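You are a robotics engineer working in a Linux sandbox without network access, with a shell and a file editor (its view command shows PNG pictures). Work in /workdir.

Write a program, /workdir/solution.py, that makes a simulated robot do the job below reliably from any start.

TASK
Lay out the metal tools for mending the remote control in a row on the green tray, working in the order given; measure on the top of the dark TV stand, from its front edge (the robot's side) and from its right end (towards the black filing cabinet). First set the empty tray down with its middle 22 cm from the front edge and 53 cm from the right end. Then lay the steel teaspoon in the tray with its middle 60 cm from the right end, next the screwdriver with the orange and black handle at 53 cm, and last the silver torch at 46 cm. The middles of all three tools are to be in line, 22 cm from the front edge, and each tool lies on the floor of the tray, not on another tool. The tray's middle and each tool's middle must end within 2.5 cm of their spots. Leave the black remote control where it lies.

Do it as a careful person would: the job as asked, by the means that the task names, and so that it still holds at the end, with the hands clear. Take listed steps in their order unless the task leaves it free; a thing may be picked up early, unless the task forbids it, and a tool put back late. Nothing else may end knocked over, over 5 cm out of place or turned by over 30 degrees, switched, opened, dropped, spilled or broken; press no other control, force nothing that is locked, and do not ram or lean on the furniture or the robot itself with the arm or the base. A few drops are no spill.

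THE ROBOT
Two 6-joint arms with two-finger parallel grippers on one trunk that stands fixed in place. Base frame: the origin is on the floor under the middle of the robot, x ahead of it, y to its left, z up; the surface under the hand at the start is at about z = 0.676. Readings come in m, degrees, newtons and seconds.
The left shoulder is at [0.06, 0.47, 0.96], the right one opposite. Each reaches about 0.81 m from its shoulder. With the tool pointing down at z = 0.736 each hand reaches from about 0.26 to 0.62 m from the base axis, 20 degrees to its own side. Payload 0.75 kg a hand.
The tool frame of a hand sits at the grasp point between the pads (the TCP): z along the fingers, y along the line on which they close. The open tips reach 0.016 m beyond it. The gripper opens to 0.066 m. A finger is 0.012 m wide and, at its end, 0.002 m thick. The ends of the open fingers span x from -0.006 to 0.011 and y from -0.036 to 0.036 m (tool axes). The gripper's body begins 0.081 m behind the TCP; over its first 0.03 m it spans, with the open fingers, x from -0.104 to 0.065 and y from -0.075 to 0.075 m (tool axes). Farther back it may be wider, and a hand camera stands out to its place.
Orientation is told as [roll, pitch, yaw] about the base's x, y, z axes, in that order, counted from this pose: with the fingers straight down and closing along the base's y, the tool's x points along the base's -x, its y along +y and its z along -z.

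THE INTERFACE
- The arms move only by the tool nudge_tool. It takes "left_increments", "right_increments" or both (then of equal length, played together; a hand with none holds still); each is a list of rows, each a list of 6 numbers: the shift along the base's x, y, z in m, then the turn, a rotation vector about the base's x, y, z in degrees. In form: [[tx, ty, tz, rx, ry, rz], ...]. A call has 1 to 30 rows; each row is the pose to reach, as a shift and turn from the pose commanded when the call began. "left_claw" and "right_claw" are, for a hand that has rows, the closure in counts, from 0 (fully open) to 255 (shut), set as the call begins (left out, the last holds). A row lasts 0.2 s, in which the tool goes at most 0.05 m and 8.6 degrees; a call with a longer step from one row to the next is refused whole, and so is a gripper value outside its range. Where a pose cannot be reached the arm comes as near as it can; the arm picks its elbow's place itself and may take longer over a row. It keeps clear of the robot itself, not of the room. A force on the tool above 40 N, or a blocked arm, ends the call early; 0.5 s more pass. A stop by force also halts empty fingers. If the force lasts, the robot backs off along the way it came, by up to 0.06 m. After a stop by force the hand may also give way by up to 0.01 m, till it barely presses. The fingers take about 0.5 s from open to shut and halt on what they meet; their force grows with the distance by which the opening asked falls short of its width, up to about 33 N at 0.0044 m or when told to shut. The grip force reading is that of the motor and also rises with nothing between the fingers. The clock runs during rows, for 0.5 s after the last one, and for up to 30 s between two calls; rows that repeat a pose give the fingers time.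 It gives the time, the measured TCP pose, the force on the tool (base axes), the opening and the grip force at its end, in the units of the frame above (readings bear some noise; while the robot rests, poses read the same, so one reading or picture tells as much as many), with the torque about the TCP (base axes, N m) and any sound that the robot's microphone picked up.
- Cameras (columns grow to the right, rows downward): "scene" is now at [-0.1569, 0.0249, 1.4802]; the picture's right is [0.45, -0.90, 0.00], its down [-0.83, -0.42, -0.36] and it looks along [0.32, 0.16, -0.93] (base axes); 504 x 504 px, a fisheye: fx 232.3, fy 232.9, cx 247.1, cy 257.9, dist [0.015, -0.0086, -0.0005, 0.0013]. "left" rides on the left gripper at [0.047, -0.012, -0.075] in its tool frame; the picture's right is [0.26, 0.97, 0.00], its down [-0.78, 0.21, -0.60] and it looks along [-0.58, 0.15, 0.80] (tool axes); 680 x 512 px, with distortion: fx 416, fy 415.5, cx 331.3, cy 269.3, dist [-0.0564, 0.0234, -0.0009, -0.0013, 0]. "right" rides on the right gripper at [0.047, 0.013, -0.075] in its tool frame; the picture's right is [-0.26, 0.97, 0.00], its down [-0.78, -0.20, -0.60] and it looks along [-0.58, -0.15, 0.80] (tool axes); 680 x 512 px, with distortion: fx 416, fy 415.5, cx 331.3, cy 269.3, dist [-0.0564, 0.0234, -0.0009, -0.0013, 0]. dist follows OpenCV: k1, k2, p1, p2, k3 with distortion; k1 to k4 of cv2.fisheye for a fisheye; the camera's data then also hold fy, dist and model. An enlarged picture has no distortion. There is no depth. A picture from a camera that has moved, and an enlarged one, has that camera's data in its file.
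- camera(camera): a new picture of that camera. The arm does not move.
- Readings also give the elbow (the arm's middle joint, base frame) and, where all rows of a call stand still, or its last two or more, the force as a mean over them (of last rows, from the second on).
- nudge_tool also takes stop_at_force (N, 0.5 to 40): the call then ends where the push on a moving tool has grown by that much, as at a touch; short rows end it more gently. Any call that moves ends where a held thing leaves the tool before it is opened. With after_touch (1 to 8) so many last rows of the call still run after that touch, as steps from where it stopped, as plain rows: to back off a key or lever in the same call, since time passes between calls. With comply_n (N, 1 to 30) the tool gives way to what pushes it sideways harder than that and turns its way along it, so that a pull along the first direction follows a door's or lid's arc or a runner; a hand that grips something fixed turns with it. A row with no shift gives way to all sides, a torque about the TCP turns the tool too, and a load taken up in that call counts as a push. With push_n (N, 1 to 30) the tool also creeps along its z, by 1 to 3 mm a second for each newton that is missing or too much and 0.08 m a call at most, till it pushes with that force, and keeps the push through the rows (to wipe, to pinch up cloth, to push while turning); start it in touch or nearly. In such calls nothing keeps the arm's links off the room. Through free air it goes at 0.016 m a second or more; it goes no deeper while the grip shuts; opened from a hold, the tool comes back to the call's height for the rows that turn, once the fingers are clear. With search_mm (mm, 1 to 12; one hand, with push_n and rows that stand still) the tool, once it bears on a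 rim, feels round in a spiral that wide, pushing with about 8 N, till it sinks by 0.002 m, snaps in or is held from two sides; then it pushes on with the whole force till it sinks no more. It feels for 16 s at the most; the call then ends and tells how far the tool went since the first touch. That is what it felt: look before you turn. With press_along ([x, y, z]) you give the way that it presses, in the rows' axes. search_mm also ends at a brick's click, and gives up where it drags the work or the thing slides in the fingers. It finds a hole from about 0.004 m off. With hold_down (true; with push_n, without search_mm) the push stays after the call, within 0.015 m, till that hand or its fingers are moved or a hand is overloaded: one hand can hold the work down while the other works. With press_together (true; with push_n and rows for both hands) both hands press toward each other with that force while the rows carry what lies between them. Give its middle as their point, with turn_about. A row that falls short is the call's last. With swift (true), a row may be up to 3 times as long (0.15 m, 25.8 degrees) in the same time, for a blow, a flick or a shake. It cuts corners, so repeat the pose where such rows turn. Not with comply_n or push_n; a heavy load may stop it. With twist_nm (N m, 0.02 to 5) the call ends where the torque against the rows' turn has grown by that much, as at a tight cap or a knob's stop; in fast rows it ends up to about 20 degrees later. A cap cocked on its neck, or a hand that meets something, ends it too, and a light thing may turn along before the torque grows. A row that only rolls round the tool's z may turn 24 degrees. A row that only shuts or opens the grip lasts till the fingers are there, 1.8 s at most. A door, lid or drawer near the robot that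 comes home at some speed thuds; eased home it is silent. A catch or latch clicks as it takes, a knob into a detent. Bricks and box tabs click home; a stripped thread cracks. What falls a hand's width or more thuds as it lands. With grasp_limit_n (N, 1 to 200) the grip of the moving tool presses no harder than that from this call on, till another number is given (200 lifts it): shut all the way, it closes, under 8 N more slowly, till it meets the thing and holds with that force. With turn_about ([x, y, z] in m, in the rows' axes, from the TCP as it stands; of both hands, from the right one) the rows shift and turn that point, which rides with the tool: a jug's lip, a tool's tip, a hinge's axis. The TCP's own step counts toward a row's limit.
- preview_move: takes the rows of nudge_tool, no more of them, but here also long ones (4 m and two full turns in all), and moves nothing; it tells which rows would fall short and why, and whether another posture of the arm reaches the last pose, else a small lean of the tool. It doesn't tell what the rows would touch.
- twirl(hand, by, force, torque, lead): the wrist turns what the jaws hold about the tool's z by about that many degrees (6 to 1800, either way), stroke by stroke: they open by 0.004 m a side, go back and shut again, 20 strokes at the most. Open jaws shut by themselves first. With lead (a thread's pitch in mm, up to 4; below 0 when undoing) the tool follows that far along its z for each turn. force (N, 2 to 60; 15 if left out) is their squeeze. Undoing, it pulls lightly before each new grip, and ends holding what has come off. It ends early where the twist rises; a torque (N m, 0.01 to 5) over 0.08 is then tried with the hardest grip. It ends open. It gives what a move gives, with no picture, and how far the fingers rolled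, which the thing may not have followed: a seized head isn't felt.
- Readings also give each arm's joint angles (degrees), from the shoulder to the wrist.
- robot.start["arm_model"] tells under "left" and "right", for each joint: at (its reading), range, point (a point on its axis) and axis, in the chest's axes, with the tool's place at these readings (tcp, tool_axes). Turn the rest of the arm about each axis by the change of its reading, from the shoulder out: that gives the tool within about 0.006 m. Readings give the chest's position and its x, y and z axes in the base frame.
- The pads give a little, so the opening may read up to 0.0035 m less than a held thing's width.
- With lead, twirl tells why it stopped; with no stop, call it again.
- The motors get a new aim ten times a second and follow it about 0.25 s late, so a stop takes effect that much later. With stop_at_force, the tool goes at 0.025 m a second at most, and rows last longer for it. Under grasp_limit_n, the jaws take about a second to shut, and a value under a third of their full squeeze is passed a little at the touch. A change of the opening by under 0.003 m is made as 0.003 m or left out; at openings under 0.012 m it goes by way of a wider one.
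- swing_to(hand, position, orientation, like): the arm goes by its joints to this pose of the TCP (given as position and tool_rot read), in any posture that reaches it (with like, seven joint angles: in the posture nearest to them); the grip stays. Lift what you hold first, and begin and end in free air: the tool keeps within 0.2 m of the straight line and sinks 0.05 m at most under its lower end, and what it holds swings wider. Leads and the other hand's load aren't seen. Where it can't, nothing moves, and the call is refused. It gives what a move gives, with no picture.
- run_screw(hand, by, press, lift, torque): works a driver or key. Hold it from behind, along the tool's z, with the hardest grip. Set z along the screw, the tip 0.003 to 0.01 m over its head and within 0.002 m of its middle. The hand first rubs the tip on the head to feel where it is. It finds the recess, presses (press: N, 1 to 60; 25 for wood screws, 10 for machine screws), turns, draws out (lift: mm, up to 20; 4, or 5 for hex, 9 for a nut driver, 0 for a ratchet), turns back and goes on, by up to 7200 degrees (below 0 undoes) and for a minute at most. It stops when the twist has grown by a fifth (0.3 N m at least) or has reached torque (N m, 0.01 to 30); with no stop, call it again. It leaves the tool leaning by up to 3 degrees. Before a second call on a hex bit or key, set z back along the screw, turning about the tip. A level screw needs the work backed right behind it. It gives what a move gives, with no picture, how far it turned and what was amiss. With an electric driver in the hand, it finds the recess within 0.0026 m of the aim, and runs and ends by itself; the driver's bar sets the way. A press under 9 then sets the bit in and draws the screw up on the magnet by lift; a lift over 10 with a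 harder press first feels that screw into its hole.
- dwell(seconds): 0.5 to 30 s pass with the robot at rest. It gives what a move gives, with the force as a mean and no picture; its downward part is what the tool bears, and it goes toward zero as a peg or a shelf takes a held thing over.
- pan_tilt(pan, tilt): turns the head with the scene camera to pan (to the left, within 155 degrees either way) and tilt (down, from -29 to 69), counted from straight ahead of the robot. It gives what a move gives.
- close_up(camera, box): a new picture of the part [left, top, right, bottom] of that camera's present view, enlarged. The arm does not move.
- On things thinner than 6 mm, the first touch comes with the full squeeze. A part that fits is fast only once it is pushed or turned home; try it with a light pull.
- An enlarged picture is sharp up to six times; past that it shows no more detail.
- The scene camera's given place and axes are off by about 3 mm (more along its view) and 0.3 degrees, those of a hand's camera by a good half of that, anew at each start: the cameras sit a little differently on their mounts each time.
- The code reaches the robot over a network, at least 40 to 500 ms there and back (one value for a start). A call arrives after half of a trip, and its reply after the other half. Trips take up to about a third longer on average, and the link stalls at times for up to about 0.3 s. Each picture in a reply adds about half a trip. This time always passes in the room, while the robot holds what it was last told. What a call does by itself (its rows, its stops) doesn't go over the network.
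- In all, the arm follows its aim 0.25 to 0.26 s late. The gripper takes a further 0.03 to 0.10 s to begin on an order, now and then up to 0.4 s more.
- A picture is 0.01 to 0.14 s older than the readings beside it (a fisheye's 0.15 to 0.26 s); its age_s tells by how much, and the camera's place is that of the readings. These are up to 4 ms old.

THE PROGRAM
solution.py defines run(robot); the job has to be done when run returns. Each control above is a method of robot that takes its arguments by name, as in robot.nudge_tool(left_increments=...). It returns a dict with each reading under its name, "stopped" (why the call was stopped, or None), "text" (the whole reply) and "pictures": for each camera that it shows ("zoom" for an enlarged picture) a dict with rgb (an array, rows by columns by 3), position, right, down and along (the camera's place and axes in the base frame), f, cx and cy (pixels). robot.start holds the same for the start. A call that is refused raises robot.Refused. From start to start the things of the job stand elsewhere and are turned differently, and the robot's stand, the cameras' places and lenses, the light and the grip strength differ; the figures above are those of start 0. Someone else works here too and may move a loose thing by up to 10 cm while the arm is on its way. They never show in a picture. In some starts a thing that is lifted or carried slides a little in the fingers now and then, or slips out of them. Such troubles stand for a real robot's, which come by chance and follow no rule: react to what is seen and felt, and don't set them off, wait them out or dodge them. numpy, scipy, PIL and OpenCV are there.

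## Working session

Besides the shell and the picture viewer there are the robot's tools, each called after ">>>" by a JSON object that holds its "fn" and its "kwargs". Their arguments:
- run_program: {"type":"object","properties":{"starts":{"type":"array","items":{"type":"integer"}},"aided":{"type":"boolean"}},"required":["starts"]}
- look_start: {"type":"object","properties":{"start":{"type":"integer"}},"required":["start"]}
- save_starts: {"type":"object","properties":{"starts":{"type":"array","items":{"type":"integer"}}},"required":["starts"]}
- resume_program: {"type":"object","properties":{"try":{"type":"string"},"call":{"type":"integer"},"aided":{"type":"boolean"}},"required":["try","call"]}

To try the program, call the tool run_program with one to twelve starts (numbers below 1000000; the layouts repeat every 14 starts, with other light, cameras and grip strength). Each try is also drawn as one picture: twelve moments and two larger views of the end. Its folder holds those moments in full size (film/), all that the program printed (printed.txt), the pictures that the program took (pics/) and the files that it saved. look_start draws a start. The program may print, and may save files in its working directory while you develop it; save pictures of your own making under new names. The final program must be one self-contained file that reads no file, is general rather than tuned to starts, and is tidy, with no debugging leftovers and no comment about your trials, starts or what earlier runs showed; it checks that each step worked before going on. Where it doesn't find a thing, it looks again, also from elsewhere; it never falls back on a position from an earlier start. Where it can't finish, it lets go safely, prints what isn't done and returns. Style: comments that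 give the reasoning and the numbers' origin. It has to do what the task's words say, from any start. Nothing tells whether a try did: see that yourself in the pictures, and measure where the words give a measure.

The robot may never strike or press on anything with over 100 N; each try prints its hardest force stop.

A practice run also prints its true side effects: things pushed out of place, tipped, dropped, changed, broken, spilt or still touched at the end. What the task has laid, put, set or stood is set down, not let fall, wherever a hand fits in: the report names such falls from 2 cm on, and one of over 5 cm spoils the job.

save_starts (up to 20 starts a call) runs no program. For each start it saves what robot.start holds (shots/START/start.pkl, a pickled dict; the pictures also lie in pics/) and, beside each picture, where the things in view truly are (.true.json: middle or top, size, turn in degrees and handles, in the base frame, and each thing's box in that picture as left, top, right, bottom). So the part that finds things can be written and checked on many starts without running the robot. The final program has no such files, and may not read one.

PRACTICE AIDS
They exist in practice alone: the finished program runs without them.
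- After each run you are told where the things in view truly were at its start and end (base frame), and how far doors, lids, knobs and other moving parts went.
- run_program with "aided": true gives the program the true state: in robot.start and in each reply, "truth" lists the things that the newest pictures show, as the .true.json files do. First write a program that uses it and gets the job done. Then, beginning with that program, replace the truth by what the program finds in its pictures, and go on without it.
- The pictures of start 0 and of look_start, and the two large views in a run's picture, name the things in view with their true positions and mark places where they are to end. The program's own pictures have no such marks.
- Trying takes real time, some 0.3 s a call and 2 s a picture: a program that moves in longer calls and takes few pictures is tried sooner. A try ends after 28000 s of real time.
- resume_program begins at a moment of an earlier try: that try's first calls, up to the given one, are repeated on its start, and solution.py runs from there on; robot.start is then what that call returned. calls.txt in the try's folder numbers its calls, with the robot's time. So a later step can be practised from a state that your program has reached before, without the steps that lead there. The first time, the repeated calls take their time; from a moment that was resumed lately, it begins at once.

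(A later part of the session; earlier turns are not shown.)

>>> {"fn": "run_program", "kwargs": {"starts": [1,4], "aided": true}}

```text
start 1: the program crashed; ended at 47 s after 25 calls; force stops 0; side effects: none; picture: runs/010_start1/film.png
truly, at the start (base frame, m): tent peg tray middle [0.438, 0.2, 0.696], turned 0.0 degrees; tv stand top top [0.473, -0.021, 0.676], turned -90.0 degrees; teaspoon middle [0.31, -0.227, 0.683], turned -90.0 degrees; cross screwdriver middle [0.582, -0.271, 0.691], turned 0.0 degrees; torch middle [0.449, -0.358, 0.698], turned 0.0 degrees; remote control middle [0.47, -0.51, 0.685], turned -90.0 degrees
truly, at the end (base frame, m): tent peg tray middle [0.438, 0.2, 0.696], turned 0.0 degrees; tv stand top top [0.473, -0.021, 0.676], turned -90.0 degrees; teaspoon middle [0.31, -0.227, 0.683], turned -90.0 degrees; cross screwdriver middle [0.582, -0.271, 0.691], turned 0.0 degrees; torch middle [0.449, -0.358, 0.698], turned 0.0 degrees; exercise ball middle [0.47, 0.687, 0.894], turned -90.0 degrees; remote control middle [0.47, -0.51, 0.685], turned -90.0 degrees
left hand: tray to [0.5 0. ]
Traceback (most recent call last):
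  File "solution.py", line 1228, in run
    try: _run(P())
         ~~~~^^^^^
  File "solution.py", line 1153, in run
    job.work()
    ~~~~~~~~^^
  File "solution.py", line 1145, in work
    self.transfer(plan)
    ~~~~~~~~~~~~~^^^^^^
  File "solution.py", line 1045, in transfer
    thing = self.take(arm, plan.thing, plan.pick)
  File "solution.py", line 982, in take
    arm.settle(*above(0.04), step=0.01)
    ~~~~~~~~~~^^^^^^^^^^^^^^^^^^^^^^^^^
  File "solution.py", line 632, in settle
    miss = self.move(p, R, step)
  File "solution.py", line 1197, in new
    t0=_time.process_time(); r=old(*a,**k); after(r,_time.process_time()-t0,*a,**k); return r
                                            ~~~~~^^^^^^^^^^^^^^^^^^^^^^^^^^^^^^^^^^
TypeError: run.<locals>.a_move() takes 5 positional arguments but 6 were given

start 4: the program crashed; ended at 42 s after 25 calls; force stops 0; side effects: none; picture: runs/010_start4/film.png
truly, at the start (base frame, m): tent peg tray middle [0.457, 0.28, 0.696], turned 0.0 degrees; tv stand top top [0.473, -0.021, 0.676], turned -90.0 degrees; teaspoon middle [0.345, -0.154, 0.683], turned -90.0 degrees; cross screwdriver middle [0.608, -0.193, 0.691], turned 0.0 degrees; torch middle [0.498, -0.325, 0.698], turned 0.0 degrees; remote control middle [0.515, -0.44, 0.685], turned -90.0 degrees
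truly, at the end (base frame, m): tent peg tray middle [0.457, 0.28, 0.696], turned 0.0 degrees; tv stand top top [0.473, -0.021, 0.676], turned -90.0 degrees; teaspoon middle [0.345, -0.154, 0.683], turned -90.0 degrees; cross screwdriver middle [0.581, -0.134, 0.688], turned -1.0 degrees; torch middle [0.498, -0.325, 0.698], turned 0.0 degrees; exercise ball middle [0.47, 0.687, 0.894], turned -90.0 degrees; remote control middle [0.515, -0.44, 0.685], turned -90.0 degrees
right hand: screwdriver to [ 0.4 -0.4]
Traceback (most recent call last):
  File "solution.py", line 1228, in run
    try: _run(P())
         ~~~~^^^^^
  File "solution.py", line 1153, in run
    job.work()
    ~~~~~~~~^^
  File "solution.py", line 1145, in work
    self.transfer(plan)
    ~~~~~~~~~~~~~^^^^^^
  File "solution.py", line 1045, in transfer
    thing = self.take(arm, plan.thing, plan.pick)
  File "solution.py", line 982, in take
    arm.settle(*above(0.04), step=0.01)
    ~~~~~~~~~~^^^^^^^^^^^^^^^^^^^^^^^^^
  File "solution.py", line 632, in settle
    miss = self.move(p, R, step)
  File "solution.py", line 1197, in new
    t0=_time.process_time(); r=old(*a,**k); after(r,_time.process_time()-t0,*a,**k); return r
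                                            ~~~~~^^^^^^^^^^^^^^^^^^^^^^^^^^^^^^^^^^
TypeError: run.<locals>.a_move() takes 5 positional arguments but 6 were given
```

```bash
cd /workdir; cat build.sh; cat dev/wrap.py; ls runs | tail -20
```

```text
#!/bin/sh
# ./build.sh dev | final
cd /workdir; cat src/[a-f]_*.py > dev/sol.py
if [ "$1" = dev ]; then cat dev/sol.py dev/wrap.py > solution.py; else cp dev/sol.py solution.py; fi
python3 -c "import solution" && wc -l dev/sol.py


# ======== development wrapper ========
import pickle as _pk, time as _time, traceback as _tb, builtins as _b
_run = run
_NAMES={'tray':'tent peg tray','teaspoon':'teaspoon','screwdriver':'cross screwdriver','torch':'torch','remote control':'remote control'}
def _draw(v,things,name):
    im=((v.rgb[...,::-1]/255.)**.7*255).astype(np.uint8).copy()
    im[v.clear==0]=im[v.clear==0]//4*3+np.uint8([40,0,0])
    for t in things:
        if t is None or t.shape is REMOTE and v.p[2]<1.3: continue
        U=v.project(t.outline(v.p)[0] if t.shape is not REMOTE else t.placed(t.shape.rings[1]))
        for u in U[v.shows(U)]: cv2.circle(im,(int(u[0]*8),int(u[1]*8)),9,(0,255,255),-1,cv2.LINE_AA,3)
    cv2.imwrite(name,im,[cv2.IMWRITE_JPEG_QUALITY,80])
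def run(robot):
    F=open('dev.txt','w'); calls=[]; S={'t':0,'truth':{},'n':0}
    def log(*a): _b.print(f"[{len(calls):3d} {S['t']:5.0f}]",*a,file=F,flush=True)
    def pr(*a): _b.print(*a); log('>>',*a)
    globals()['print']=pr
    np.set_printoptions(linewidth=200,suppress=True,precision=1)
    class P:
        Refused=robot.Refused; start=robot.start
        def __getattr__(s,n):
            def f(**k):
                r=getattr(robot,n)(**k); S['t']=r.get('t',S['t'])
                S['truth'].update({t['name']:t for t in r.get('truth',[])})
                q=dict(r); q['pictures']={c:{**p,'rgb':cv2.imencode('.png',p['rgb'])[1]} for c,p in (r.get('pictures') or {}).items()}
                calls.append((n,k,q)); S['last']=r
                if r.get('stopped'): log('STOP',r['stopped'],'|',r['text'][:300])
                return r
            return f
    def tr(name):
        t=S['truth'].get(_NAMES[name]); return t and (np.array(t['centre']),t['yaw'],t.get('tilt'))
    def hook(cls,name,after):
        old=getattr(cls,name) if cls else globals()[name]
        def new(*a,**k):
            t0=_time.process_time(); r=old(*a,**k); after(r,_time.process_time()-t0,*a,**k); return r
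        setattr(cls,name,new) if cls else globals().__setitem__(name,new)
    def a_move(r,dt,arm,p,R,**k):
        log('  move',arm.side[0],np.round((p-[0,0,TOP])/MM).astype(int),'miss',r/MM,'F',S['last'][arm.side+'_force'],'op',round(arm.opening/MM,1))
    hook(Arm,'move',a_move)
    hook(Arm,'grip',lambda r,dt,arm,o: log('  grip',round(o/MM,1),'->',round(arm.opening/MM,1),S['last'][arm.side+'_grip_force']))
    def a_cal(r,dt,arm,view,things):
        p,R=arm.pose; S['n']+=1; _draw(arm.posed(view),[x[0] for x in r],f"v{S['n']:03d}_{arm.side}.jpg")
        log('  cal',S['n'],'dp',(p-S['p0'])/MM,{(t.shape.name[:4] if t.shape else 'st'):round(float(a),2) for t,a in r if a==a})
    def a_pic(r,dt,arm): S['p0']=arm.pose[0]; S['view']=r
    hook(Arm,'calibrate',a_cal); hook(Arm,'picture',a_pic)
    def a_find(r,dt,view,stand,known):
        S['n']+=1; _draw(view,[stand,*r.values()],f"v{S['n']:03d}_survey.jpg"); o=[]
        for sh,t in r.items():
            T=tr(sh.name); o.append(f"{sh.name[:4]} {np.round(t.p[:2]/MM).astype(int)} {t.yaw/DEG:.0f}"+(f" e{np.round((t.p-T[0])[:2]/MM).astype(int)}" if T else ''))
        log('SURVEY',S['n'],f'{dt:.1f}s goal',np.round(stand.spot(.22,.53)[:2]/MM).astype(int),' | '.join(o))
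    hook(None,'find_things',a_find)
    def a_sound(r,dt,plans):
        if r: log('PLAN',len(plans),round(r.cost,1),r.arm.side,r.thing.shape.name,'head',r.pick[0]//7,'pitch',r.pick[0]%7*10-30,'rolls',r.pick[1],r.place[1],'to',np.round((r.target.p-[0,0,TOP])/MM),round(r.target.yaw/DEG))
        else: log('NOPLAN',len(plans))
    hook(None,'first_sound',a_sound)
    def a_match(r,dt,view,outline,motion,doubt,tries=600): S['m']=(view,outline[0]+motion@r[0],r)
    hook(None,'match',a_match)
    def a_slide(r,dt,job,arm,shape,grip):
        v,Pn,(x,_,ag)=S['m']; S['n']+=1
        class O:
            shape=None
            def outline(s,e): return [Pn]
        _draw(v,[O()],f"v{S['n']:03d}_held.jpg")
        log('  held',S['n'],'x',x[:3]/MM,x[3:]/DEG,'share',round(float(share(ag)),2),'n',int((ag==ag).sum()),'slide',r[:2]/MM,round(r[5]/DEG,1),'truth',tr(shape.name))
    hook(Job,'slide_in_hand',a_slide)
    try: _run(P())
    except Exception: log(_tb.format_exc()); raise
    finally: _pk.dump((robot.start,calls),open('calls.pkl','wb')); F.close()
002_start1
003_start2
004_start9
005_start1
005_start12
005_start6
005_start7
006_start4
007_start10
007_start13
007_start3
007_start4
007_start6
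007_start8
008_start3
009_start3
010_start1
010_start4
```

```bash
cd /workdir; cat src/a_geometry.py src/b_things.py
```

```text
"""Set the green tray on its spot, then lay the teaspoon, the screwdriver and the torch in it.

The head camera measures the stand and the things on it. The arms' readings are off by several
degrees, so each hand camera matches what it sees against that measurement and so learns where
its hand truly is. The job is a loop: look, do the first step that is not met, look again.
Lengths are in metres and angles in radians unless they are multiplied by MM or DEG.
"""
import collections
import copy
import functools

import cv2
import numpy as np
from scipy.spatial import cKDTree
from scipy.spatial.transform import Rotation

MM, DEG = 0.001, np.pi / 180
UP = np.array([0.0, 0.0, 1.0])
DOWN = np.diag([-1.0, 1.0, -1.0])   # tool axes at roll = pitch = yaw = 0
TOP = 0.676                         # height of the stand's top, from the robot's description


class Setback(Exception):
    """A step did not go as planned; the job goes on from a fresh look."""


# ---------------------------------------------------------------- geometry

def rot(vector):
    return cv2.Rodrigues(np.asarray(vector, float))[0]


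def rotvec(matrix):
    return Rotation.from_matrix(matrix).as_rotvec()


def from_rpy(degrees):
    return Rotation.from_euler('xyz', degrees, degrees=True).as_matrix() @ DOWN


def wrap(angle, period=2 * np.pi):
    return (angle + period / 2) % period - period / 2


def unit(v):
    return v / (np.linalg.norm(v, axis=-1, keepdims=True) + 1e-12)


def squared_up(axes):
    """The rotation nearest to three rounded axes, which become its columns."""
    u, _, vt = np.linalg.svd(np.array(axes, float).T)
    return u @ vt


def turning(levers):
    """For each lever, the 3 x 3 matrix that takes a small rotation to the shift of its end."""
    return np.cross(np.eye(3), levers[..., None, :]).swapaxes(-1, -2)


class View:
    """A picture with its camera's place p and axes R (columns: right, down, along)."""

    def __init__(self, picture):
        self.rgb = picture['rgb']
        self.p = np.array(picture['position'], float)
        self.R = squared_up([picture['right'], picture['down'], picture['along']])
        self.f = np.array([picture['f'], picture.get('fy', picture['f'])], float)
        self.centre = np.array([picture['cx'], picture['cy']], float)
        self.dist = np.array(picture.get('dist', np.zeros(5)), float)
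        self.fisheye = picture.get('model') == 'fisheye'
        self.clear = np.ones(self.rgb.shape[:2], np.uint8)   # 0 where the view is blocked

    def project(self, points):
        c = (points - self.p) @ self.R
        xy = c[..., :2] / np.maximum(c[..., 2:], 1e-3)
        r2 = np.minimum((xy ** 2).sum(-1, keepdims=True), 2.0 if not self.fisheye else np.inf)
        if self.fisheye:
            r = np.sqrt(r2) + 1e-9
            angle = np.arctan(r)
            xy = xy / r * angle * np.polyval(np.r_[self.dist[::-1], 1], angle ** 2)
        else:   # the tangential terms stay under a pixel and are left out
            k1, k2, _, _, k3 = self.dist
            xy = xy * (1 + r2 * (k1 + r2 * (k2 + r2 * k3)))
        return xy * self.f + self.centre

    def shows(self, pixels):
        height, width = self.clear.shape
        u, v = np.moveaxis(np.clip(np.rint(pixels), -1, 10000).astype(int), -1, 0)
        inside = (u >= 3) & (u < width - 3) & (v >= 3) & (v < height - 3)
        return inside & (self.clear[np.clip(v, 0, height - 1), np.clip(u, 0, width - 1)] > 0)


def sample(image, pixels):
    """The image's values at a two-dimensional array of pixel positions."""
    return cv2.remap(image, pixels.astype(np.float32), None, cv2.INTER_LINEAR,
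                     borderMode=cv2.BORDER_REPLICATE)


# ---------------------------------------------------------------- the things

# What changes inward across an outline, as weights on (brightness, greenness).
METAL, ORANGE, DARK, GREEN, WOOD = (1.0, -0.7), (0.9, -0.7), (0.0, -1.0), (0.0, 1.0), (-1.0, 0.0)


class Shape:
    """A thing's surface as a stack of rings, about its middle, x along it, z up from its foot."""

    def __init__(self, name, rings, tones, grasp=0.0, width=0.0):
        self.name, self.rings, self.tones = name, rings, np.array(tones)
        self.grasp, self.width = grasp * MM, width * MM   # where it is taken, how thick it is there
        parts = [np.linspace(a, b, int(np.abs(b - a).max() / (3 * MM)) + 2) for a, b in zip(rings, rings[1:])]
        self.surface = np.concatenate(parts).reshape(-1, 3)
        self.surface_tones = np.repeat(self.tones[:-1], [part[..., 0].size for part in parts], axis=0)


def tube(name, stations, grasp, width):
    """Stations are (place along it, height of its axis, half width, half height, tone), in mm."""
    a = np.linspace(0, 2 * np.pi, 24, endpoint=False)
    rings = [np.c_[np.full(24, s), w * np.cos(a), z + h * np.sin(a)] for s, z, w, h, _ in stations]
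    return Shape(name, np.array(rings) * MM, [station[4] for station in stations], grasp, width)


def rod(name, profile, height, slope, grasp, width):
    return tube(name, [(s, height + slope * s, r, r, tone) for s, r, tone in profile], grasp, width)


def box(name, half_length, half_width, height, tone):
    corners = np.array([[1, 1], [-1, 1], [-1, -1], [1, -1]]) * [half_length, half_width]
    edge = np.concatenate([np.linspace(a, b, int(np.abs(b - a).max() / 4), endpoint=False)
                           for a, b in zip(corners, np.roll(corners, -1, 0))])
    rings = [np.c_[edge, np.full(len(edge), z)] for z in (0, height)]
    return Shape(name, np.array(rings) * MM, [tone, tone], width=3)


# Sizes as measured in enlarged pictures. Each tool is taken near its balance point; the spoon by
# its neck, which arches 10 mm over the ground.
SPOON = tube('teaspoon', [(s, z, w, 1, METAL) for s, z, w in [
    (-70, 2, 2.3), (-67, 2, 4.6), (-50, 3, 4.5), (-25, 7.2, 3.7), (0, 11.3, 2.4), (20, 13.5, 2.2),
    (25, 13, 3.9), (30, 12, 10), (37, 11.2, 13.5), (45, 11.2, 14.7), (55, 11.4, 13), (64, 12, 8),
    (69, 12, 2)]], grasp=-5, width=5)
SCREWDRIVER = rod('screwdriver', [
    (-102, 7, ORANGE), (-99.5, 13, ORANGE), (-94.5, 16.5, ORANGE), (-78, 16.6, DARK), (-54, 16.7, DARK),
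    (-36, 15, DARK), (-21, 12.4, ORANGE), (-12, 13.5, ORANGE), (-5, 13.2, ORANGE), (-1, 9.8, ORANGE),
    (0.5, 2.5, METAL), (89, 2.5, DARK), (102, 1, DARK)], height=13, slope=-0.05, grasp=-54, width=33)
TORCH = rod('torch', [(s, r, METAL) for s, r in [
    (-80.5, 13.8), (-80, 14.6), (21, 14.6), (30, 16.7), (43, 21.6), (79, 21.6), (80.5, 20.4)]],
    height=19.1, slope=0.048, grasp=-22, width=29)
TRAY = box('tray', 125, 165, 40, GREEN)
REMOTE = box('remote control', 87, 23, 17, DARK)
TRAY_HALF, TRAY_FLOOR = np.array([125, 165]) * MM, 4 * MM
STAND_DEPTH = 0.45    # the robot's deck hides the front edge from the head camera
STAND_LENGTH = 1.05   # the part right of the exercise ball

# The task's spots: (from the front edge, from the right end), in the task's order.
SPOTS = {TRAY: (0.22, 0.53), SPOON: (0.22, 0.60), SCREWDRIVER: (0.22, 0.53), TORCH: (0.22, 0.46)}
TOOLS = (SPOON, SCREWDRIVER, TORCH)


class Thing:
    """A shape at a pose: the origin of its frame p and its axes R."""

    def __init__(self, shape, xy, yaw, z=TOP):
        self.shape, self.p, self.R = shape, np.array([xy[0], xy[1], z]), rot(yaw * UP)

    @property
    def yaw(self):
        return np.arctan2(self.R[1, 0], self.R[0, 0])

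    def placed(self, points):
        return points @ self.R.T + self.p

    def local(self, points):
        return (points - self.p) @ self.R

    @property
    def surface(self):
        return self.placed(self.shape.surface)

    def moved(self, motion):
        """A copy, shifted by motion[:3] and turned by motion[3:] about its origin."""
        other = copy.copy(self)
        other.p, other.R = self.p + motion[:3], rot(motion[3:]) @ self.R
        return other

    def outline(self, eye):
        """Points of the silhouette seen from eye, anticlockwise, with their tangents and tones."""
        def shadow(points):
            return (points[..., :2] - eye[:2]) / np.maximum(eye[2] - points[..., 2:], 0.02)

        rings = shadow(self.placed(self.shape.rings))
        low = rings.min((0, 1))
        scale = 900 / (rings.max((0, 1)) - low).max()
        rings = (rings - low) * scale + 5
        mask = np.zeros(rings.max((0, 1)).astype(int)[::-1] + 6, np.uint8)
        for pair in zip(rings, rings[1:]):
            cv2.fillConvexPoly(mask, cv2.convexHull(np.rint(np.vstack(pair) * 16).astype(np.int32)), 1, shift=4)
        edge = max(cv2.findContours(mask, cv2.RETR_EXTERNAL, cv2.CHAIN_APPROX_NONE)[0], key=len)[::-1, 0]
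        picks = np.linspace(0, len(edge), 160 if self.shape is TRAY else 90, endpoint=False).astype(int)
        tangents = unit(edge[(picks + 6) % len(edge)] - edge[picks - 6])
        flat, surface = (edge[picks] - 5) / scale + low, self.surface
        nearest = cKDTree(shadow(surface)).query(flat)[1]
        z, tones = surface[nearest, 2:], self.shape.surface_tones[nearest]
        keep = np.any(tones != DARK, axis=1) | (self.p[2] > TOP + MM)   # dark on wood shows no edge
        return np.c_[eye[:2] + flat * (eye[2] - z), z][keep], np.c_[tangents, 0 * z][keep], tones[keep]


class Stand(Thing):
    """The stand's top: its origin is the far right corner, x points to the wall, y to the left."""

    def __init__(self, xy, yaw):
        super().__init__(None, xy, yaw)

    def spot(self, from_front, from_right):
        return self.placed(np.array([from_front - STAND_DEPTH, from_right, 0]))

    def margin(self, points):
        """How far points lie inside the edges."""
        x, y, _ = np.moveaxis(self.local(points), -1, 0)
        return np.min([-x, x + STAND_DEPTH, y, STAND_LENGTH - y], axis=0)

    def outline(self, eye):
        """The edges that stand out dark against the wall or the floor."""
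        edges = [([0, 0, 0], [0, STAND_LENGTH, 0], 100), ([-0.15, 0, 0], [0, 0, 0], 25)]
        if self.margin(eye) > 0.01:
            edges.append(([-STAND_DEPTH, STAND_LENGTH, 0], [-STAND_DEPTH, 0, 0], 70))
        points = np.concatenate([np.linspace(a, b, n + 2)[1:-1] for a, b, n in edges])
        tangents = np.concatenate([np.tile(unit(np.subtract(b, a)), (n, 1)) for a, b, n in edges])
        return self.placed(points), tangents @ self.R.T, np.tile(WOOD, (len(points), 1))
```

```bash
cd /workdir; cat src/c_seeing.py
```

```text
# ---------------------------------------------------------------- seeing

def tones_of(view):
    """Log brightness of the red channel, which is low on both wood and tray, and greenness."""
    r, g, b = cv2.split(cv2.GaussianBlur(view.rgb.astype(np.float32), (0, 0), 0.8))
    return cv2.merge([np.log(r + 25), np.clip(2.5 * (g - (r + b) / 2) / (g + 20), 0, 1.2)])


def rigid(points, centre):
    """How points shift with a small shift and turn about a centre: one 3 x 6 matrix each."""
    return np.concatenate([np.tile(np.eye(3), (len(points), 1, 1)), turning(points - centre)], axis=2)


def match(view, outline, motion, doubt, tries=600):
    """Lay outlines on a picture's edges. Their points shift by motion @ x, and x has the prior
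    covariance doubt. Gives x, its covariance and each point's agreement (0 to 1, NaN if unseen)."""
    points, tangents, weights = outline
    tones, prior = tones_of(view), np.linalg.inv(doubt)

    def normals(at):
        along = unit(view.project(at + 1e-4 * tangents) - view.project(at))
        return np.stack([-along[:, 1], along[:, 0]], axis=1)

    def refine(x):
        for span in (14, 9, 6, 4, 4):
            at = points + motion @ x
            pixels, outward = view.project(at), normals(at)
            seen = view.shows(pixels + 3 * outward) & view.shows(pixels - 3 * outward)
            gradient = np.stack([((view.project(at + 1e-5 * axis) - pixels) * outward).sum(1) / 1e-5
                                 for axis in np.eye(3)], axis=1)
            blur = 0.8 + 0.6 * MM * np.linalg.norm(gradient, axis=1)   # pixels plus the shapes' error
            offsets = np.arange(-span - 1, span + 1.1, 0.5) * np.maximum(blur / 1.5, 1)[:, None]
            line = pixels[:, None] + offsets[..., None] * outward[:, None]
            beside = 1.5 * (outward[:, None, ::-1] * [1, -1])
            profile = (sum(sample(tones, line + k * beside) for k in (-1, 0, 1)) * weights[:, None]).sum(-1) / 3
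            drop = (profile[:, :-4] - profile[:, 4:]) * view.shows(line[:, 2:-2])
            best = np.argmax(drop * np.exp(-np.linspace(-1, 1, drop.shape[1]) ** 2), axis=1)
            rows = np.arange(len(best))
            strength = np.maximum(drop[rows, best], 0) ** 2
            strength = seen * strength / (strength + 0.12 ** 2)
            jacobian = np.einsum('ni,nik->nk', gradient, motion)
            wanted = offsets[rows, best + 2] + jacobian @ x
            for _ in range(3):
                miss = (wanted - jacobian @ x) / blur
                trust = strength / (1 + (miss / max(1.5, span / 3)) ** 2) ** 2 / (2 * blur) ** 2
                information = prior + jacobian.T @ (jacobian * trust[:, None])
                x = np.linalg.solve(information, jacobian.T @ (trust * wanted))
        agreement = strength / (1 + ((wanted - jacobian @ x) / blur / 1.5) ** 2)
        return x, np.linalg.inv(information), np.where(seen, agreement, np.nan)

    # Random draws from the prior, ranked on a blurred picture, give the starts for the fine fit.
    draws = np.random.default_rng(0).standard_normal((tries, len(doubt))) @ np.linalg.cholesky(doubt).T
    soft, outward = cv2.GaussianBlur(tones, (0, 0), 3), normals(points)[::2]
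    pixels = view.project(points[::2] + np.einsum('nik,tk->tni', motion[::2], draws))
    drop = ((sample(soft, pixels - 6 * outward) - sample(soft, pixels + 6 * outward)) * weights[::2]).sum(-1)
    scores = (np.clip(drop, -0.2, 0.5) * view.shows(pixels - 6 * outward) * view.shows(pixels + 6 * outward)).sum(1)
    fits = [refine(x) for x in [np.zeros(len(doubt)), *draws[np.argsort(-scores)[:tries // 200]]]]
    return max(fits, key=lambda fit: np.nansum(fit[2]) - 1.5 * fit[0] @ prior @ fit[0])


def share(agreement, least=12):
    """The mean agreement of the points in view; NaN if too few are."""
    seen = agreement[~np.isnan(agreement)]
    return seen.mean() if len(seen) >= least else np.nan


def refit(view, thing, shift, turn):
    """Slide a thing over its ground until its outline fits; gives it and the agreement."""
    for scale in (1, 0.3):
        outline = thing.outline(view.p)
        spread = scale * np.array([shift, shift, turn])
        x, _, agreement = match(view, outline, rigid(outline[0], thing.p)[..., [0, 1, 5]], np.diag(spread ** 2),
                                tries=600 if scale == 1 else 1)
        thing = thing.moved(np.array([x[0], x[1], 0, 0, 0, x[2]]))
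    return thing, np.nan_to_num(share(agreement))


CELL = 2.5 * MM
GRID = np.stack(np.meshgrid(np.arange(0.12, 0.90, CELL), np.arange(-0.75, 0.65, CELL), indexing='ij'), axis=-1)


def from_above(view, image, z):
    """An image redrawn on GRID at height z; zero where the view does not show it."""
    pixels = view.project(np.dstack([GRID, np.full(GRID.shape[:2], z)]))
    return cv2.GaussianBlur(sample(image.astype(np.float32), pixels) * view.shows(pixels), (0, 0), 0.7)


def search(layers, yaws, count):
    """Slide and turn a template over maps from above. Layers are (map, probes), a probe being
    (x, y, weight). Gives the best distinct (score, xy, yaw)."""
    found = []
    for yaw in yaws:
        score = 0
        for layer, probes in layers:
            cells = np.rint(probes[:, :2] @ rot(yaw * UP)[:2, :2].T / CELL).astype(int)
            low = np.minimum(cells.min(0), 0)
            kernel = np.zeros(np.maximum(cells.max(0), 0) - low + 1, np.float32)
            np.add.at(kernel, tuple((cells - low).T), probes[:, 2])
            score = score + cv2.filter2D(layer, -1, kernel, anchor=(int(-low[1]), int(-low[0])),
                                         borderType=cv2.BORDER_CONSTANT)
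        cell = np.unravel_index(np.argmax(score), score.shape)
        found.append((float(score[cell]), GRID[cell], yaw))
    distinct = []
    for one in sorted(found, key=lambda one: -one[0]):
        if all(np.linalg.norm(one[1] - xy) > 0.05 or abs(wrap(one[2] - yaw)) > 40 * DEG for _, xy, yaw in distinct):
            distinct.append(one)
    return distinct[:count]


def probes(points, weight):
    points = np.reshape(points, (-1, 2))
    return np.c_[points, np.full(len(points), weight / max(len(points), 1))]


def patch(xs, ys):
    return [(x, y) for x in xs for y in ys]


def find_stand(view):
    """The far right corner: dark inside, the bright wall behind and beside it."""
    band, back, side = np.arange(5, 35, 5) * MM, np.arange(0.01, 0.85, 0.01), -np.arange(0.01, 0.12, 0.005)
    template = np.vstack([probes(patch(band, back), 0.5), probes(patch(-band, back), -0.5),
                          probes(patch(side, -band), 0.5), probes(patch(side, band), -0.5)])
    bright = tones_of(view)[..., 0]
    layer = from_above(view, bright - np.median(bright[view.clear > 0]), TOP)
    (score, xy, yaw), = search([(layer, template)], np.arange(-20, 21, 1.5) * DEG, 1)
    stand, agreement = refit(view, Stand(xy, yaw), 5 * MM, 0.7 * DEG)
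    return stand if score > 0.4 and agreement > 0.45 else None


def cover(view, points, grow=0):
    """The pixels inside the convex hull of some points."""
    mask = np.zeros(view.clear.shape, np.uint8)
    ahead = points[(points - view.p) @ view.R[:, 2] > 5 * MM]
    if len(ahead):
        cv2.fillConvexPoly(mask, cv2.convexHull(np.rint(view.project(ahead)).astype(np.int32)), 1)
    return cv2.dilate(mask, np.ones((2 * grow + 1, 2 * grow + 1), np.uint8)) > 0


def top_of(view, stand):
    """The pixels that show the stand's top, or what lies on it."""
    rim = [(x, y) for x in np.linspace(0.003, STAND_DEPTH - 0.003, 30) for y in np.linspace(0.003, STAND_LENGTH, 60)]
    return cover(view, np.array([stand.spot(*at) for at in rim])) & (view.clear > 0)


def find_tray(view, stand):
    green = from_above(view, tones_of(view)[..., 1] * top_of(view, stand), TOP + 0.02) > 0.45
    count, labels, stats, _ = cv2.connectedComponentsWithStats(green.astype(np.uint8))
    if count < 2 or stats[1:, cv2.CC_STAT_AREA].max() * CELL ** 2 < np.prod(TRAY_HALF):
        return None
    cells = GRID[labels == 1 + np.argmax(stats[1:, cv2.CC_STAT_AREA])]
    xy, _, angle = cv2.minAreaRect(cells.astype(np.float32))
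    tray, agreement = max((refit(view, Thing(TRAY, xy, (angle + extra) * DEG), 12 * MM, 3 * DEG) for extra in (0, 90)),
                          key=lambda fit: fit[1])
    return tray if agreement > 0.5 else None


def tool_templates(shape):
    """Probes for the metal map and the orange map: each colour where the tool has it, and
    neither beside the tool, beyond its ends or on its dark parts."""
    places, widths = shape.rings[:, 0, 0], shape.rings[:, 0, 1]
    s = np.arange(places[0] + 3 * MM, places[-1] - 2 * MM, 3 * MM)
    w, tone = np.interp(s, places, widths), shape.tones[np.searchsorted(places, s) - 1]

    def inside(kind):
        return [(a, k * b) for a, b, t in zip(s, w, tone) if tuple(t) == kind for k in (-0.6, 0, 0.6)]

    around = [(a, k * (1.25 * b + 5 * MM)) for a, b in zip(s, w) for k in (-1, 1)]
    ends = patch([places[0] - 12 * MM, places[-1] + 12 * MM], [-3 * MM, 0, 3 * MM])
    part = 0.4 if inside(ORANGE) else 1.0
    return (np.vstack([probes(inside(METAL), part), probes(around, -part), probes(ends, -0.3 * part)]),
            np.vstack([probes(inside(ORANGE), 1 - part), probes(around + inside(DARK) + inside(METAL), -1)]))


def ground(point, tray):
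    """The height of what a thing at this point lies on."""
    return TOP + TRAY_FLOOR * bool(tray and np.all(np.abs(tray.local(point)[:2]) < TRAY_HALF))


def find_things(view, stand, known):
    """Add to the known things those others that the view shows."""
    things = dict(known)
    tray = things.get(TRAY) or find_tray(view, stand)
    if tray:
        things[TRAY] = tray
    free, tones = top_of(view, stand), tones_of(view)
    if not free.any():
        return things

    def above_surroundings(image):
        image = np.where(free, image - np.median(image[free]), 0)
        coded = np.clip(128 + 100 * image, 0, 255).astype(np.uint8)
        return image - (cv2.medianBlur(coded, 101) - 128.0) / 100

    r, g, b = cv2.split(cv2.GaussianBlur(view.rgb.astype(np.float32), (0, 0), 0.8) + 15)
    not_green = np.clip(1 - 1.5 * tones[..., 1], 0, 1)
    lit = np.clip(above_surroundings(tones[..., 0]) / 0.55, 0, 1) * not_green
    orange = lit * np.clip((np.log(r / b) - 0.45) / 0.3, 0, 1)
    for shape in (SCREWDRIVER, TORCH, SPOON):   # the most distinct first; what is found is blanked
        if shape not in things:
            z = TOP + shape.surface[:, 2].mean() + 3 * MM
            maps = [from_above(view, image * free, z) for image in (lit - orange, orange)]
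            fits = []
            for score, xy, yaw in search(list(zip(maps, tool_templates(shape))), np.arange(0, 360, 5) * DEG, 3):
                start = Thing(shape, xy, yaw, ground(np.r_[xy, TOP], tray))
                thing, agreement = refit(view, start, 4 * MM, 2.5 * DEG)
                fits.append((score + agreement, score, thing))
            total, score, thing = max(fits, key=lambda fit: fit[0])
            if score > 0.35 and total > 0.8:
                things[shape] = thing
        if shape in things:
            free = free & ~cover(view, things[shape].surface, 2)
    if REMOTE not in things:
        # The remote is as dark as the wood, but grey instead of brown, and has one red key.
        grey = np.clip(-above_surroundings(np.log(r / b)) / 0.12, 0, 1) * not_green
        red = lit * np.clip((np.log(r / g) - 0.4) / 0.3, 0, 1)
        along = np.arange(-80, 81, 5) * MM
        body = np.vstack([probes(patch(along, np.arange(-18, 19, 6) * MM), 0.7),
                          probes(patch(along, [-0.033, 0.033]) + patch([-0.1, 0.1], along[13:20]), -0.7)])
        key = probes(patch([0.069, 0.072, 0.075], [0.008, 0.011, 0.014]), 0.4)
        layers = [(from_above(view, image * free, TOP + 0.017), template) for image, template in ((grey, body), (red, key))]
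        (score, xy, yaw), = search(layers, np.arange(0, 360, 5) * DEG, 1)
        if score > 0.35:
            things[REMOTE] = Thing(REMOTE, xy, yaw)
    return things


def stitched(views):
    """Enlargements of one picture share its place and axes, so they join into one wide view."""
    wide = copy.copy(views[0])
    wide.f = np.mean([view.f for view in views], axis=0)
    corners = np.array([(corner - view.centre) / view.f * wide.f
                        for view in views for corner in (np.zeros(2), np.array(view.clear.shape[::-1]))])
    wide.centre = -corners.min(0)
    size = tuple(int(n) for n in corners.max(0) + wide.centre)
    wide.rgb, wide.clear = np.zeros((*size[::-1], 3), np.uint8), np.zeros(size[::-1], np.uint8)
    for view in views:
        scale = wide.f / view.f
        warp = np.c_[np.diag(scale), wide.centre - scale * view.centre]
        inside = cv2.warpAffine(view.clear, warp, size, flags=cv2.INTER_NEAREST) > 0
        wide.rgb[inside] = cv2.warpAffine(view.rgb, warp, size, borderMode=cv2.BORDER_REPLICATE)[inside]
        wide.clear[inside] = 1
    return wide
```

```bash
cd /workdir; cat src/d_arm.py
```

```text
# ---------------------------------------------------------------- the arms

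FULL_OPENING = 0.066
PARKING = np.array([0.26, 0.44, 1.05])   # of the left hand; mirrored for the right
# A finger's cross-sections from the tip up: z, x from and to, y from and to beyond the opening.
FINGER = np.array([[16, -3, 11, 0, 2], [-45, -28, 26, 3, 23], [-56, -28, 28, 4, 26]]) * MM
# How far friction holds each joint back from its aim, and how far the shoulder sags per metre of
# reach, as aims and readings differ.
FRICTION_LAG = np.array([0.15, 1.15, 0.5, 0.1, 0.22, 0.12]) * DEG
SAG_PER_REACH = np.array([0, -3.1, -0.5, 0, 0, 0]) * DEG
# Spread of the errors between read and true pose: six joint zeros, lean of the arm's foot, shift
# and turn against the head camera's frame, shift and turn of the hand camera on its mount.
ERROR_SPREAD = np.r_[np.array([0.7, 0.3, 0.4, 3.0, 1.3, 2.5]) * DEG, [0.6 * DEG] * 3,
                     [5.2 * MM] * 3, [0.45 * DEG] * 3, [1.8 * MM] * 3, [0.2 * DEG] * 3]
# What those errors leave unexplained from one picture to the next.
ERROR_DRIFT = np.r_[np.zeros(9), [1.0 * MM] * 3, [0.15 * DEG] * 3, np.zeros(6)]


def fingers(opening):
    """The corners of both fingers in tool axes, by finger and cross-section."""
    return np.array([[[(x, side * (opening / 2 + y), z) for x in xs for y in ys]
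                      for z, xs, ys in zip(FINGER[:, 0], FINGER[:, 1:3], FINGER[:, 3:])] for side in (1, -1)])


class Arm:
    """One arm. Poses (p, R) are true ones, in the frame that the head camera measures in."""

    def __init__(self, robot, side):
        self.robot, self.side = robot, side
        self.sign = 1 if side == 'left' else -1
        model, chest = robot.start['arm_model'][side], np.array(robot.start['chest position'])
        self.joints = [i for i, (low, high) in enumerate(model['range']) if high > low]
        self.home = np.radians(model['at'])[self.joints]
        self.limits = np.radians(model['range'])[self.joints]
        self.pivots = np.array(model['point'])[self.joints] + chest
        self.axes = unit(np.array(model['axis'])[self.joints])
        self.tool = np.array(model['tcp']) + chest, squared_up(model['tool_axes'])
        self.shoulder = self.pivots[1]
        self.error, self.doubt = np.zeros(len(ERROR_SPREAD)), np.diag(ERROR_SPREAD ** 2)
        self.lag, self.sag, self.way = FRICTION_LAG.copy(), np.zeros(6), np.zeros(6)
        self.read(robot.start)
        self.aim = p, R = self.reading
        camera = View(robot.start['pictures'][side])
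        self.mount = (camera.p - p) @ R, R.T @ camera.R

    def read(self, reply):
        self.opening = reply[self.side + '_opening']
        self.q = np.radians(reply[self.side + '_joint angles'])[self.joints]
        self.note(np.array(reply[self.side + '_position']), from_rpy(reply[self.side + '_tool_rot']))

    def note(self, p, R):
        """Take in a reading of the tool's pose, which is finer than that of the joints."""
        at, facing, jacobian = self.chain(self.q)
        self.reading, self.q = (p, R), self.q + self.correction(jacobian, p - at, R @ facing.T)

    @staticmethod
    def correction(jacobian, shift, turn):
        return np.linalg.solve(jacobian.T @ jacobian + 1e-5 * np.eye(6), jacobian.T @ np.r_[shift, rotvec(turn)])

    def chain(self, q):
        """The tool's pose by the arm model, and its Jacobian."""
        R, shift, pivots, axes = np.eye(3), np.zeros(3), [], []
        for pivot, axis, angle in zip(self.pivots, self.axes, q - self.home):
            pivots.append(R @ pivot + shift)
            axes.append(R @ axis)
            R = R @ rot(axis * angle)
            shift = pivots[-1] - R @ pivot
        p = R @ self.tool[0] + shift
        return p, R @ self.tool[1], np.vstack([np.cross(axes, p - np.array(pivots)).T, np.transpose(axes)])

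    def true_pose(self, q):
        """The tool's pose with the errors learnt so far, and its Jacobian."""
        zeros, lean, shift, turn = np.split(self.error[:15], [6, 9, 12])
        p, R, jacobian = self.chain(q + zeros)
        return self.shoulder + rot(lean) @ (p - self.shoulder) + shift, rot(turn + lean) @ R, jacobian

    @property
    def pose(self):
        return self.true_pose(self.q)[:2]

    def solve(self, p, R, q=None):
        """Joint angles for a pose, near q or else with the elbow up; None if out of reach."""
        if q is None:
            q = self.home.copy()
            out, out_home = p - self.shoulder, self.tool[0] - self.shoulder
            swing = wrap(np.arctan2(out[1], out[0]) - np.arctan2(out_home[1], out_home[0]))
            twist = R @ self.tool[1].T
            q[0] += swing * self.axes[0, 2]
            q[5] += (np.arctan2(twist[1, 0] - twist[0, 1], twist[0, 0] + twist[1, 1]) - swing) * self.axes[5, 2]
            q[5] = wrap(q[5])
        for _ in range(30):
            at, facing, jacobian = self.true_pose(q)
            if max(np.abs(p - at).max(), np.abs(R - facing).max()) < 1e-4:
                return q
            step = self.correction(jacobian, p - at, R @ facing.T)
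            q = q + step * min(1, 0.3 / np.abs(step).max())
        return None

    def route(self, start, p, R, step):
        """Joint angles along a straight line from the angles start to a pose, one set a row."""
        p0, R0, _ = self.true_pose(start)
        end = self.solve(p, R)
        if end is None:
            raise Setback(f'the {self.side} hand cannot reach its next pose')
        # The turn about the vertical goes the way round that keeps the wrist inside its range.
        _, _, z, w = Rotation.from_matrix(R @ R0.T).as_quat()
        rough = (end - start)[[0, 5]] @ self.axes[[0, 5], 2]
        twist = rough + wrap(2 * np.arctan2(z, w) - rough)
        lean = rotvec(rot(-twist * UP) @ R @ R0.T)
        rows = max(np.linalg.norm(p - p0) / step, (abs(twist) + np.linalg.norm(lean)) / (6 * DEG), 1)
        route = [start]
        for t in np.linspace(0, 1, int(np.ceil(rows)) + 1)[1:]:
            route.append(self.solve(p0 + t * (p - p0), rot(t * twist * UP) @ rot(t * lean) @ R0, route[-1]))
            if route[-1] is None or np.any((route[-1] < self.limits[:, 0]) | (route[-1] > self.limits[:, 1])):
                raise Setback(f'the way of the {self.side} hand leaves its reach')
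        return route[1:]

    def play(self, poses, **options):
        """Send poses of the arm model as rows, in as many calls as they need."""
        steps, (p0, R0) = [], self.aim
        for p, R in poses:   # a row may go 50 mm and 8.6 degrees
            turn = rotvec(R @ R0.T)
            parts = int(max(np.linalg.norm(p - p0) / 0.045, np.linalg.norm(turn) / (8 * DEG))) + 1
            steps += [(p0 + t * (p - p0), rot(t * turn) @ R0) for t in np.arange(1, parts + 1) / parts]
            p0, R0 = p, R
        for first in range(0, len(steps), 20):   # 20 rows turn less than half a turn
            batch, (p0, R0) = steps[first:first + 20], self.aim
            rows = [np.r_[p - p0, rotvec(R @ R0.T) / DEG].tolist() for p, R in batch]
            reply = self.robot.nudge_tool(**{self.side + '_increments': rows}, **options)
            self.read(reply)
            self.aim = batch[-1]
            if reply['stopped']:
                self.aim, self.way = self.reading, np.zeros(6)
                raise Setback(f'the {self.side} arm stopped: {reply["stopped"]}')

    def move(self, p, R, step=0.025, free=True):
        """Go straight to a pose. Each joint is aimed ahead by its lag, in the way that it turns;
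        a move through free air also shows how large lag and sag are at present."""
        before, turned_at, poses = self.way, self.q, []
        for q in self.route(self.q, p, R, step):
            clear_way = np.abs(q - turned_at) > 0.08 * DEG   # less is not worth a reversal
            self.way = np.where(clear_way, np.sign(q - turned_at), self.way)
            turned_at = np.where(clear_way, q, turned_at)
            sag = self.sag + SAG_PER_REACH * np.linalg.norm((self.chain(q)[0] - self.shoulder)[:2])
            poses.append(self.chain(q + sag + self.way * self.lag)[:2])
        self.play(poses + poses[-1:])
        if free:
            short = 0.7 * np.clip(q - self.q, -1.5 * DEG, 1.5 * DEG)   # a part of it is chance
            by_lag = np.where(self.way * before < 0, 0.4 * short, 0)
            self.lag = np.clip(self.lag + self.way * by_lag, 0.5 * FRICTION_LAG, 1.6 * FRICTION_LAG)
            self.sag = np.clip(self.sag + short - by_lag, -3 * DEG, 3 * DEG)
        return p - self.pose[0]

    def settle(self, p, R, within=2 * MM, step=0.025):
        """Move, and repeat while the hand rests too far from the pose."""
        for _ in range(4):
            miss = self.move(p, R, step)
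            if np.linalg.norm(miss) < within:
                return
        if np.linalg.norm(miss) > within + 6 * MM:
            raise Setback(f'the {self.side} hand stays {np.linalg.norm(miss) / MM:.0f} mm short')

    def grip(self, opening):
        claw = int(np.clip(round(255 * (1 - opening / FULL_OPENING)), 0, 255))
        self.play([self.aim] * 4, **{self.side + '_claw': claw})

    def park(self):
        """Go out of the head camera's way. After swing_to the aim is known exactly, as it is not
        at the start or after a stop."""
        place = PARKING * [1, self.sign, 1]
        try:
            self.move(place, DOWN, step=0.035, free=False)
        except Setback as trouble:
            print(trouble)
        self.read(self.robot.swing_to(hand=self.side, position=place.tolist(), orientation=[0, 0, 0]))
        self.aim, self.way = (place, DOWN), np.zeros(6)

    def picture(self):
        """The hand camera's picture, with the fingers blanked."""
        view = View(self.robot.camera(camera=self.side)['pictures'][self.side])
        R = view.R @ self.mount[1].T
        p = view.p - R @ self.mount[0]
        self.note(p, R)
        for finger in fingers(self.opening) @ R.T + p:
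            view.clear[cover(view, np.linspace(finger[:-1], finger[1:], 8).reshape(-1, 3), 12)] = 0
        return self.posed(view)

    def posed(self, view):
        """The picture with its camera where the errors learnt so far put it."""
        view, (p, R) = copy.copy(view), self.pose
        view.p = p + R @ (self.mount[0] + self.error[15:18])
        view.R = R @ rot(self.error[18:]) @ self.mount[1]
        return view

    def effect(self, point):
        """How a point of the hand shifts and turns with each of the errors."""
        p, R, jacobian = self.true_pose(self.q)
        at_tool = np.c_[jacobian, np.vstack([turning(p - self.shoulder), np.eye(3)]), np.eye(6)]
        return np.c_[np.vstack([rigid(point[None], p)[0], np.eye(6)[3:]]) @ at_tool, np.kron(np.eye(2), R)]

    def calibrate(self, view, things):
        """Match a hand picture against things at known places and learn the arm's errors from it,
        as a Kalman filter does. Gives each thing as the picture places it, with its agreement."""
        self.doubt = self.doubt + np.diag(ERROR_DRIFT ** 2)
        for first in (True, False):
            view = self.posed(view)
            effect = self.effect(view.p)
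            outlines = [thing.outline(view.p) for thing in things]
            outline = [np.concatenate(part) for part in zip(*outlines)]
            owner = np.repeat(np.arange(len(things)), [len(points) for points, _, _ in outlines])
            # Besides the camera, each thing may move by the little that its place is unsure.
            motion = np.concatenate([-rigid(outline[0], view.p)] + [
                rigid(outline[0], thing.p)[..., [0, 1, 2, 5]] * (owner == i)[:, None, None]
                for i, thing in enumerate(things)], axis=2)
            doubt = np.diag(np.r_[np.zeros(6), *[
                (3 * MM, 3 * MM, 0.7 * MM, 1.2 * DEG) if thing.shape in TOOLS else
                (1.5 * MM, 1.5 * MM, 0.7 * MM, 0.15 * DEG) for thing in things]] ** 2)
            doubt[:6, :6] = expected = effect @ self.doubt @ effect.T
            unsure = np.trace(expected[3:, 3:]) > (2 * DEG) ** 2
            x, left, agreement = match(view, outline, motion, doubt, 3000 if unsure and first else 600)
            shares = [share(agreement[owner == i]) for i in range(len(things))]
            if np.nansum(agreement) < 15 or not np.nanmax(shares + [0]) > 0.45:
                return [(thing, np.minimum(part, 0)) for thing, part in zip(things, shares)]
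            gain = self.doubt @ effect.T @ np.linalg.inv(expected)
            self.error = self.error + gain @ x[:6]
            if np.linalg.norm(x[3:6]) < 2 * DEG:   # a larger turn is fitted again from where it led
                break
        self.doubt = self.doubt - gain @ (expected - left[:6, :6]) @ gain.T
        return [(thing.moved(np.array([dx, dy, 0, 0, 0, turn])), part)
                for thing, (dx, dy, _, turn), part in zip(things, x[6:].reshape(-1, 4), shares)]
```

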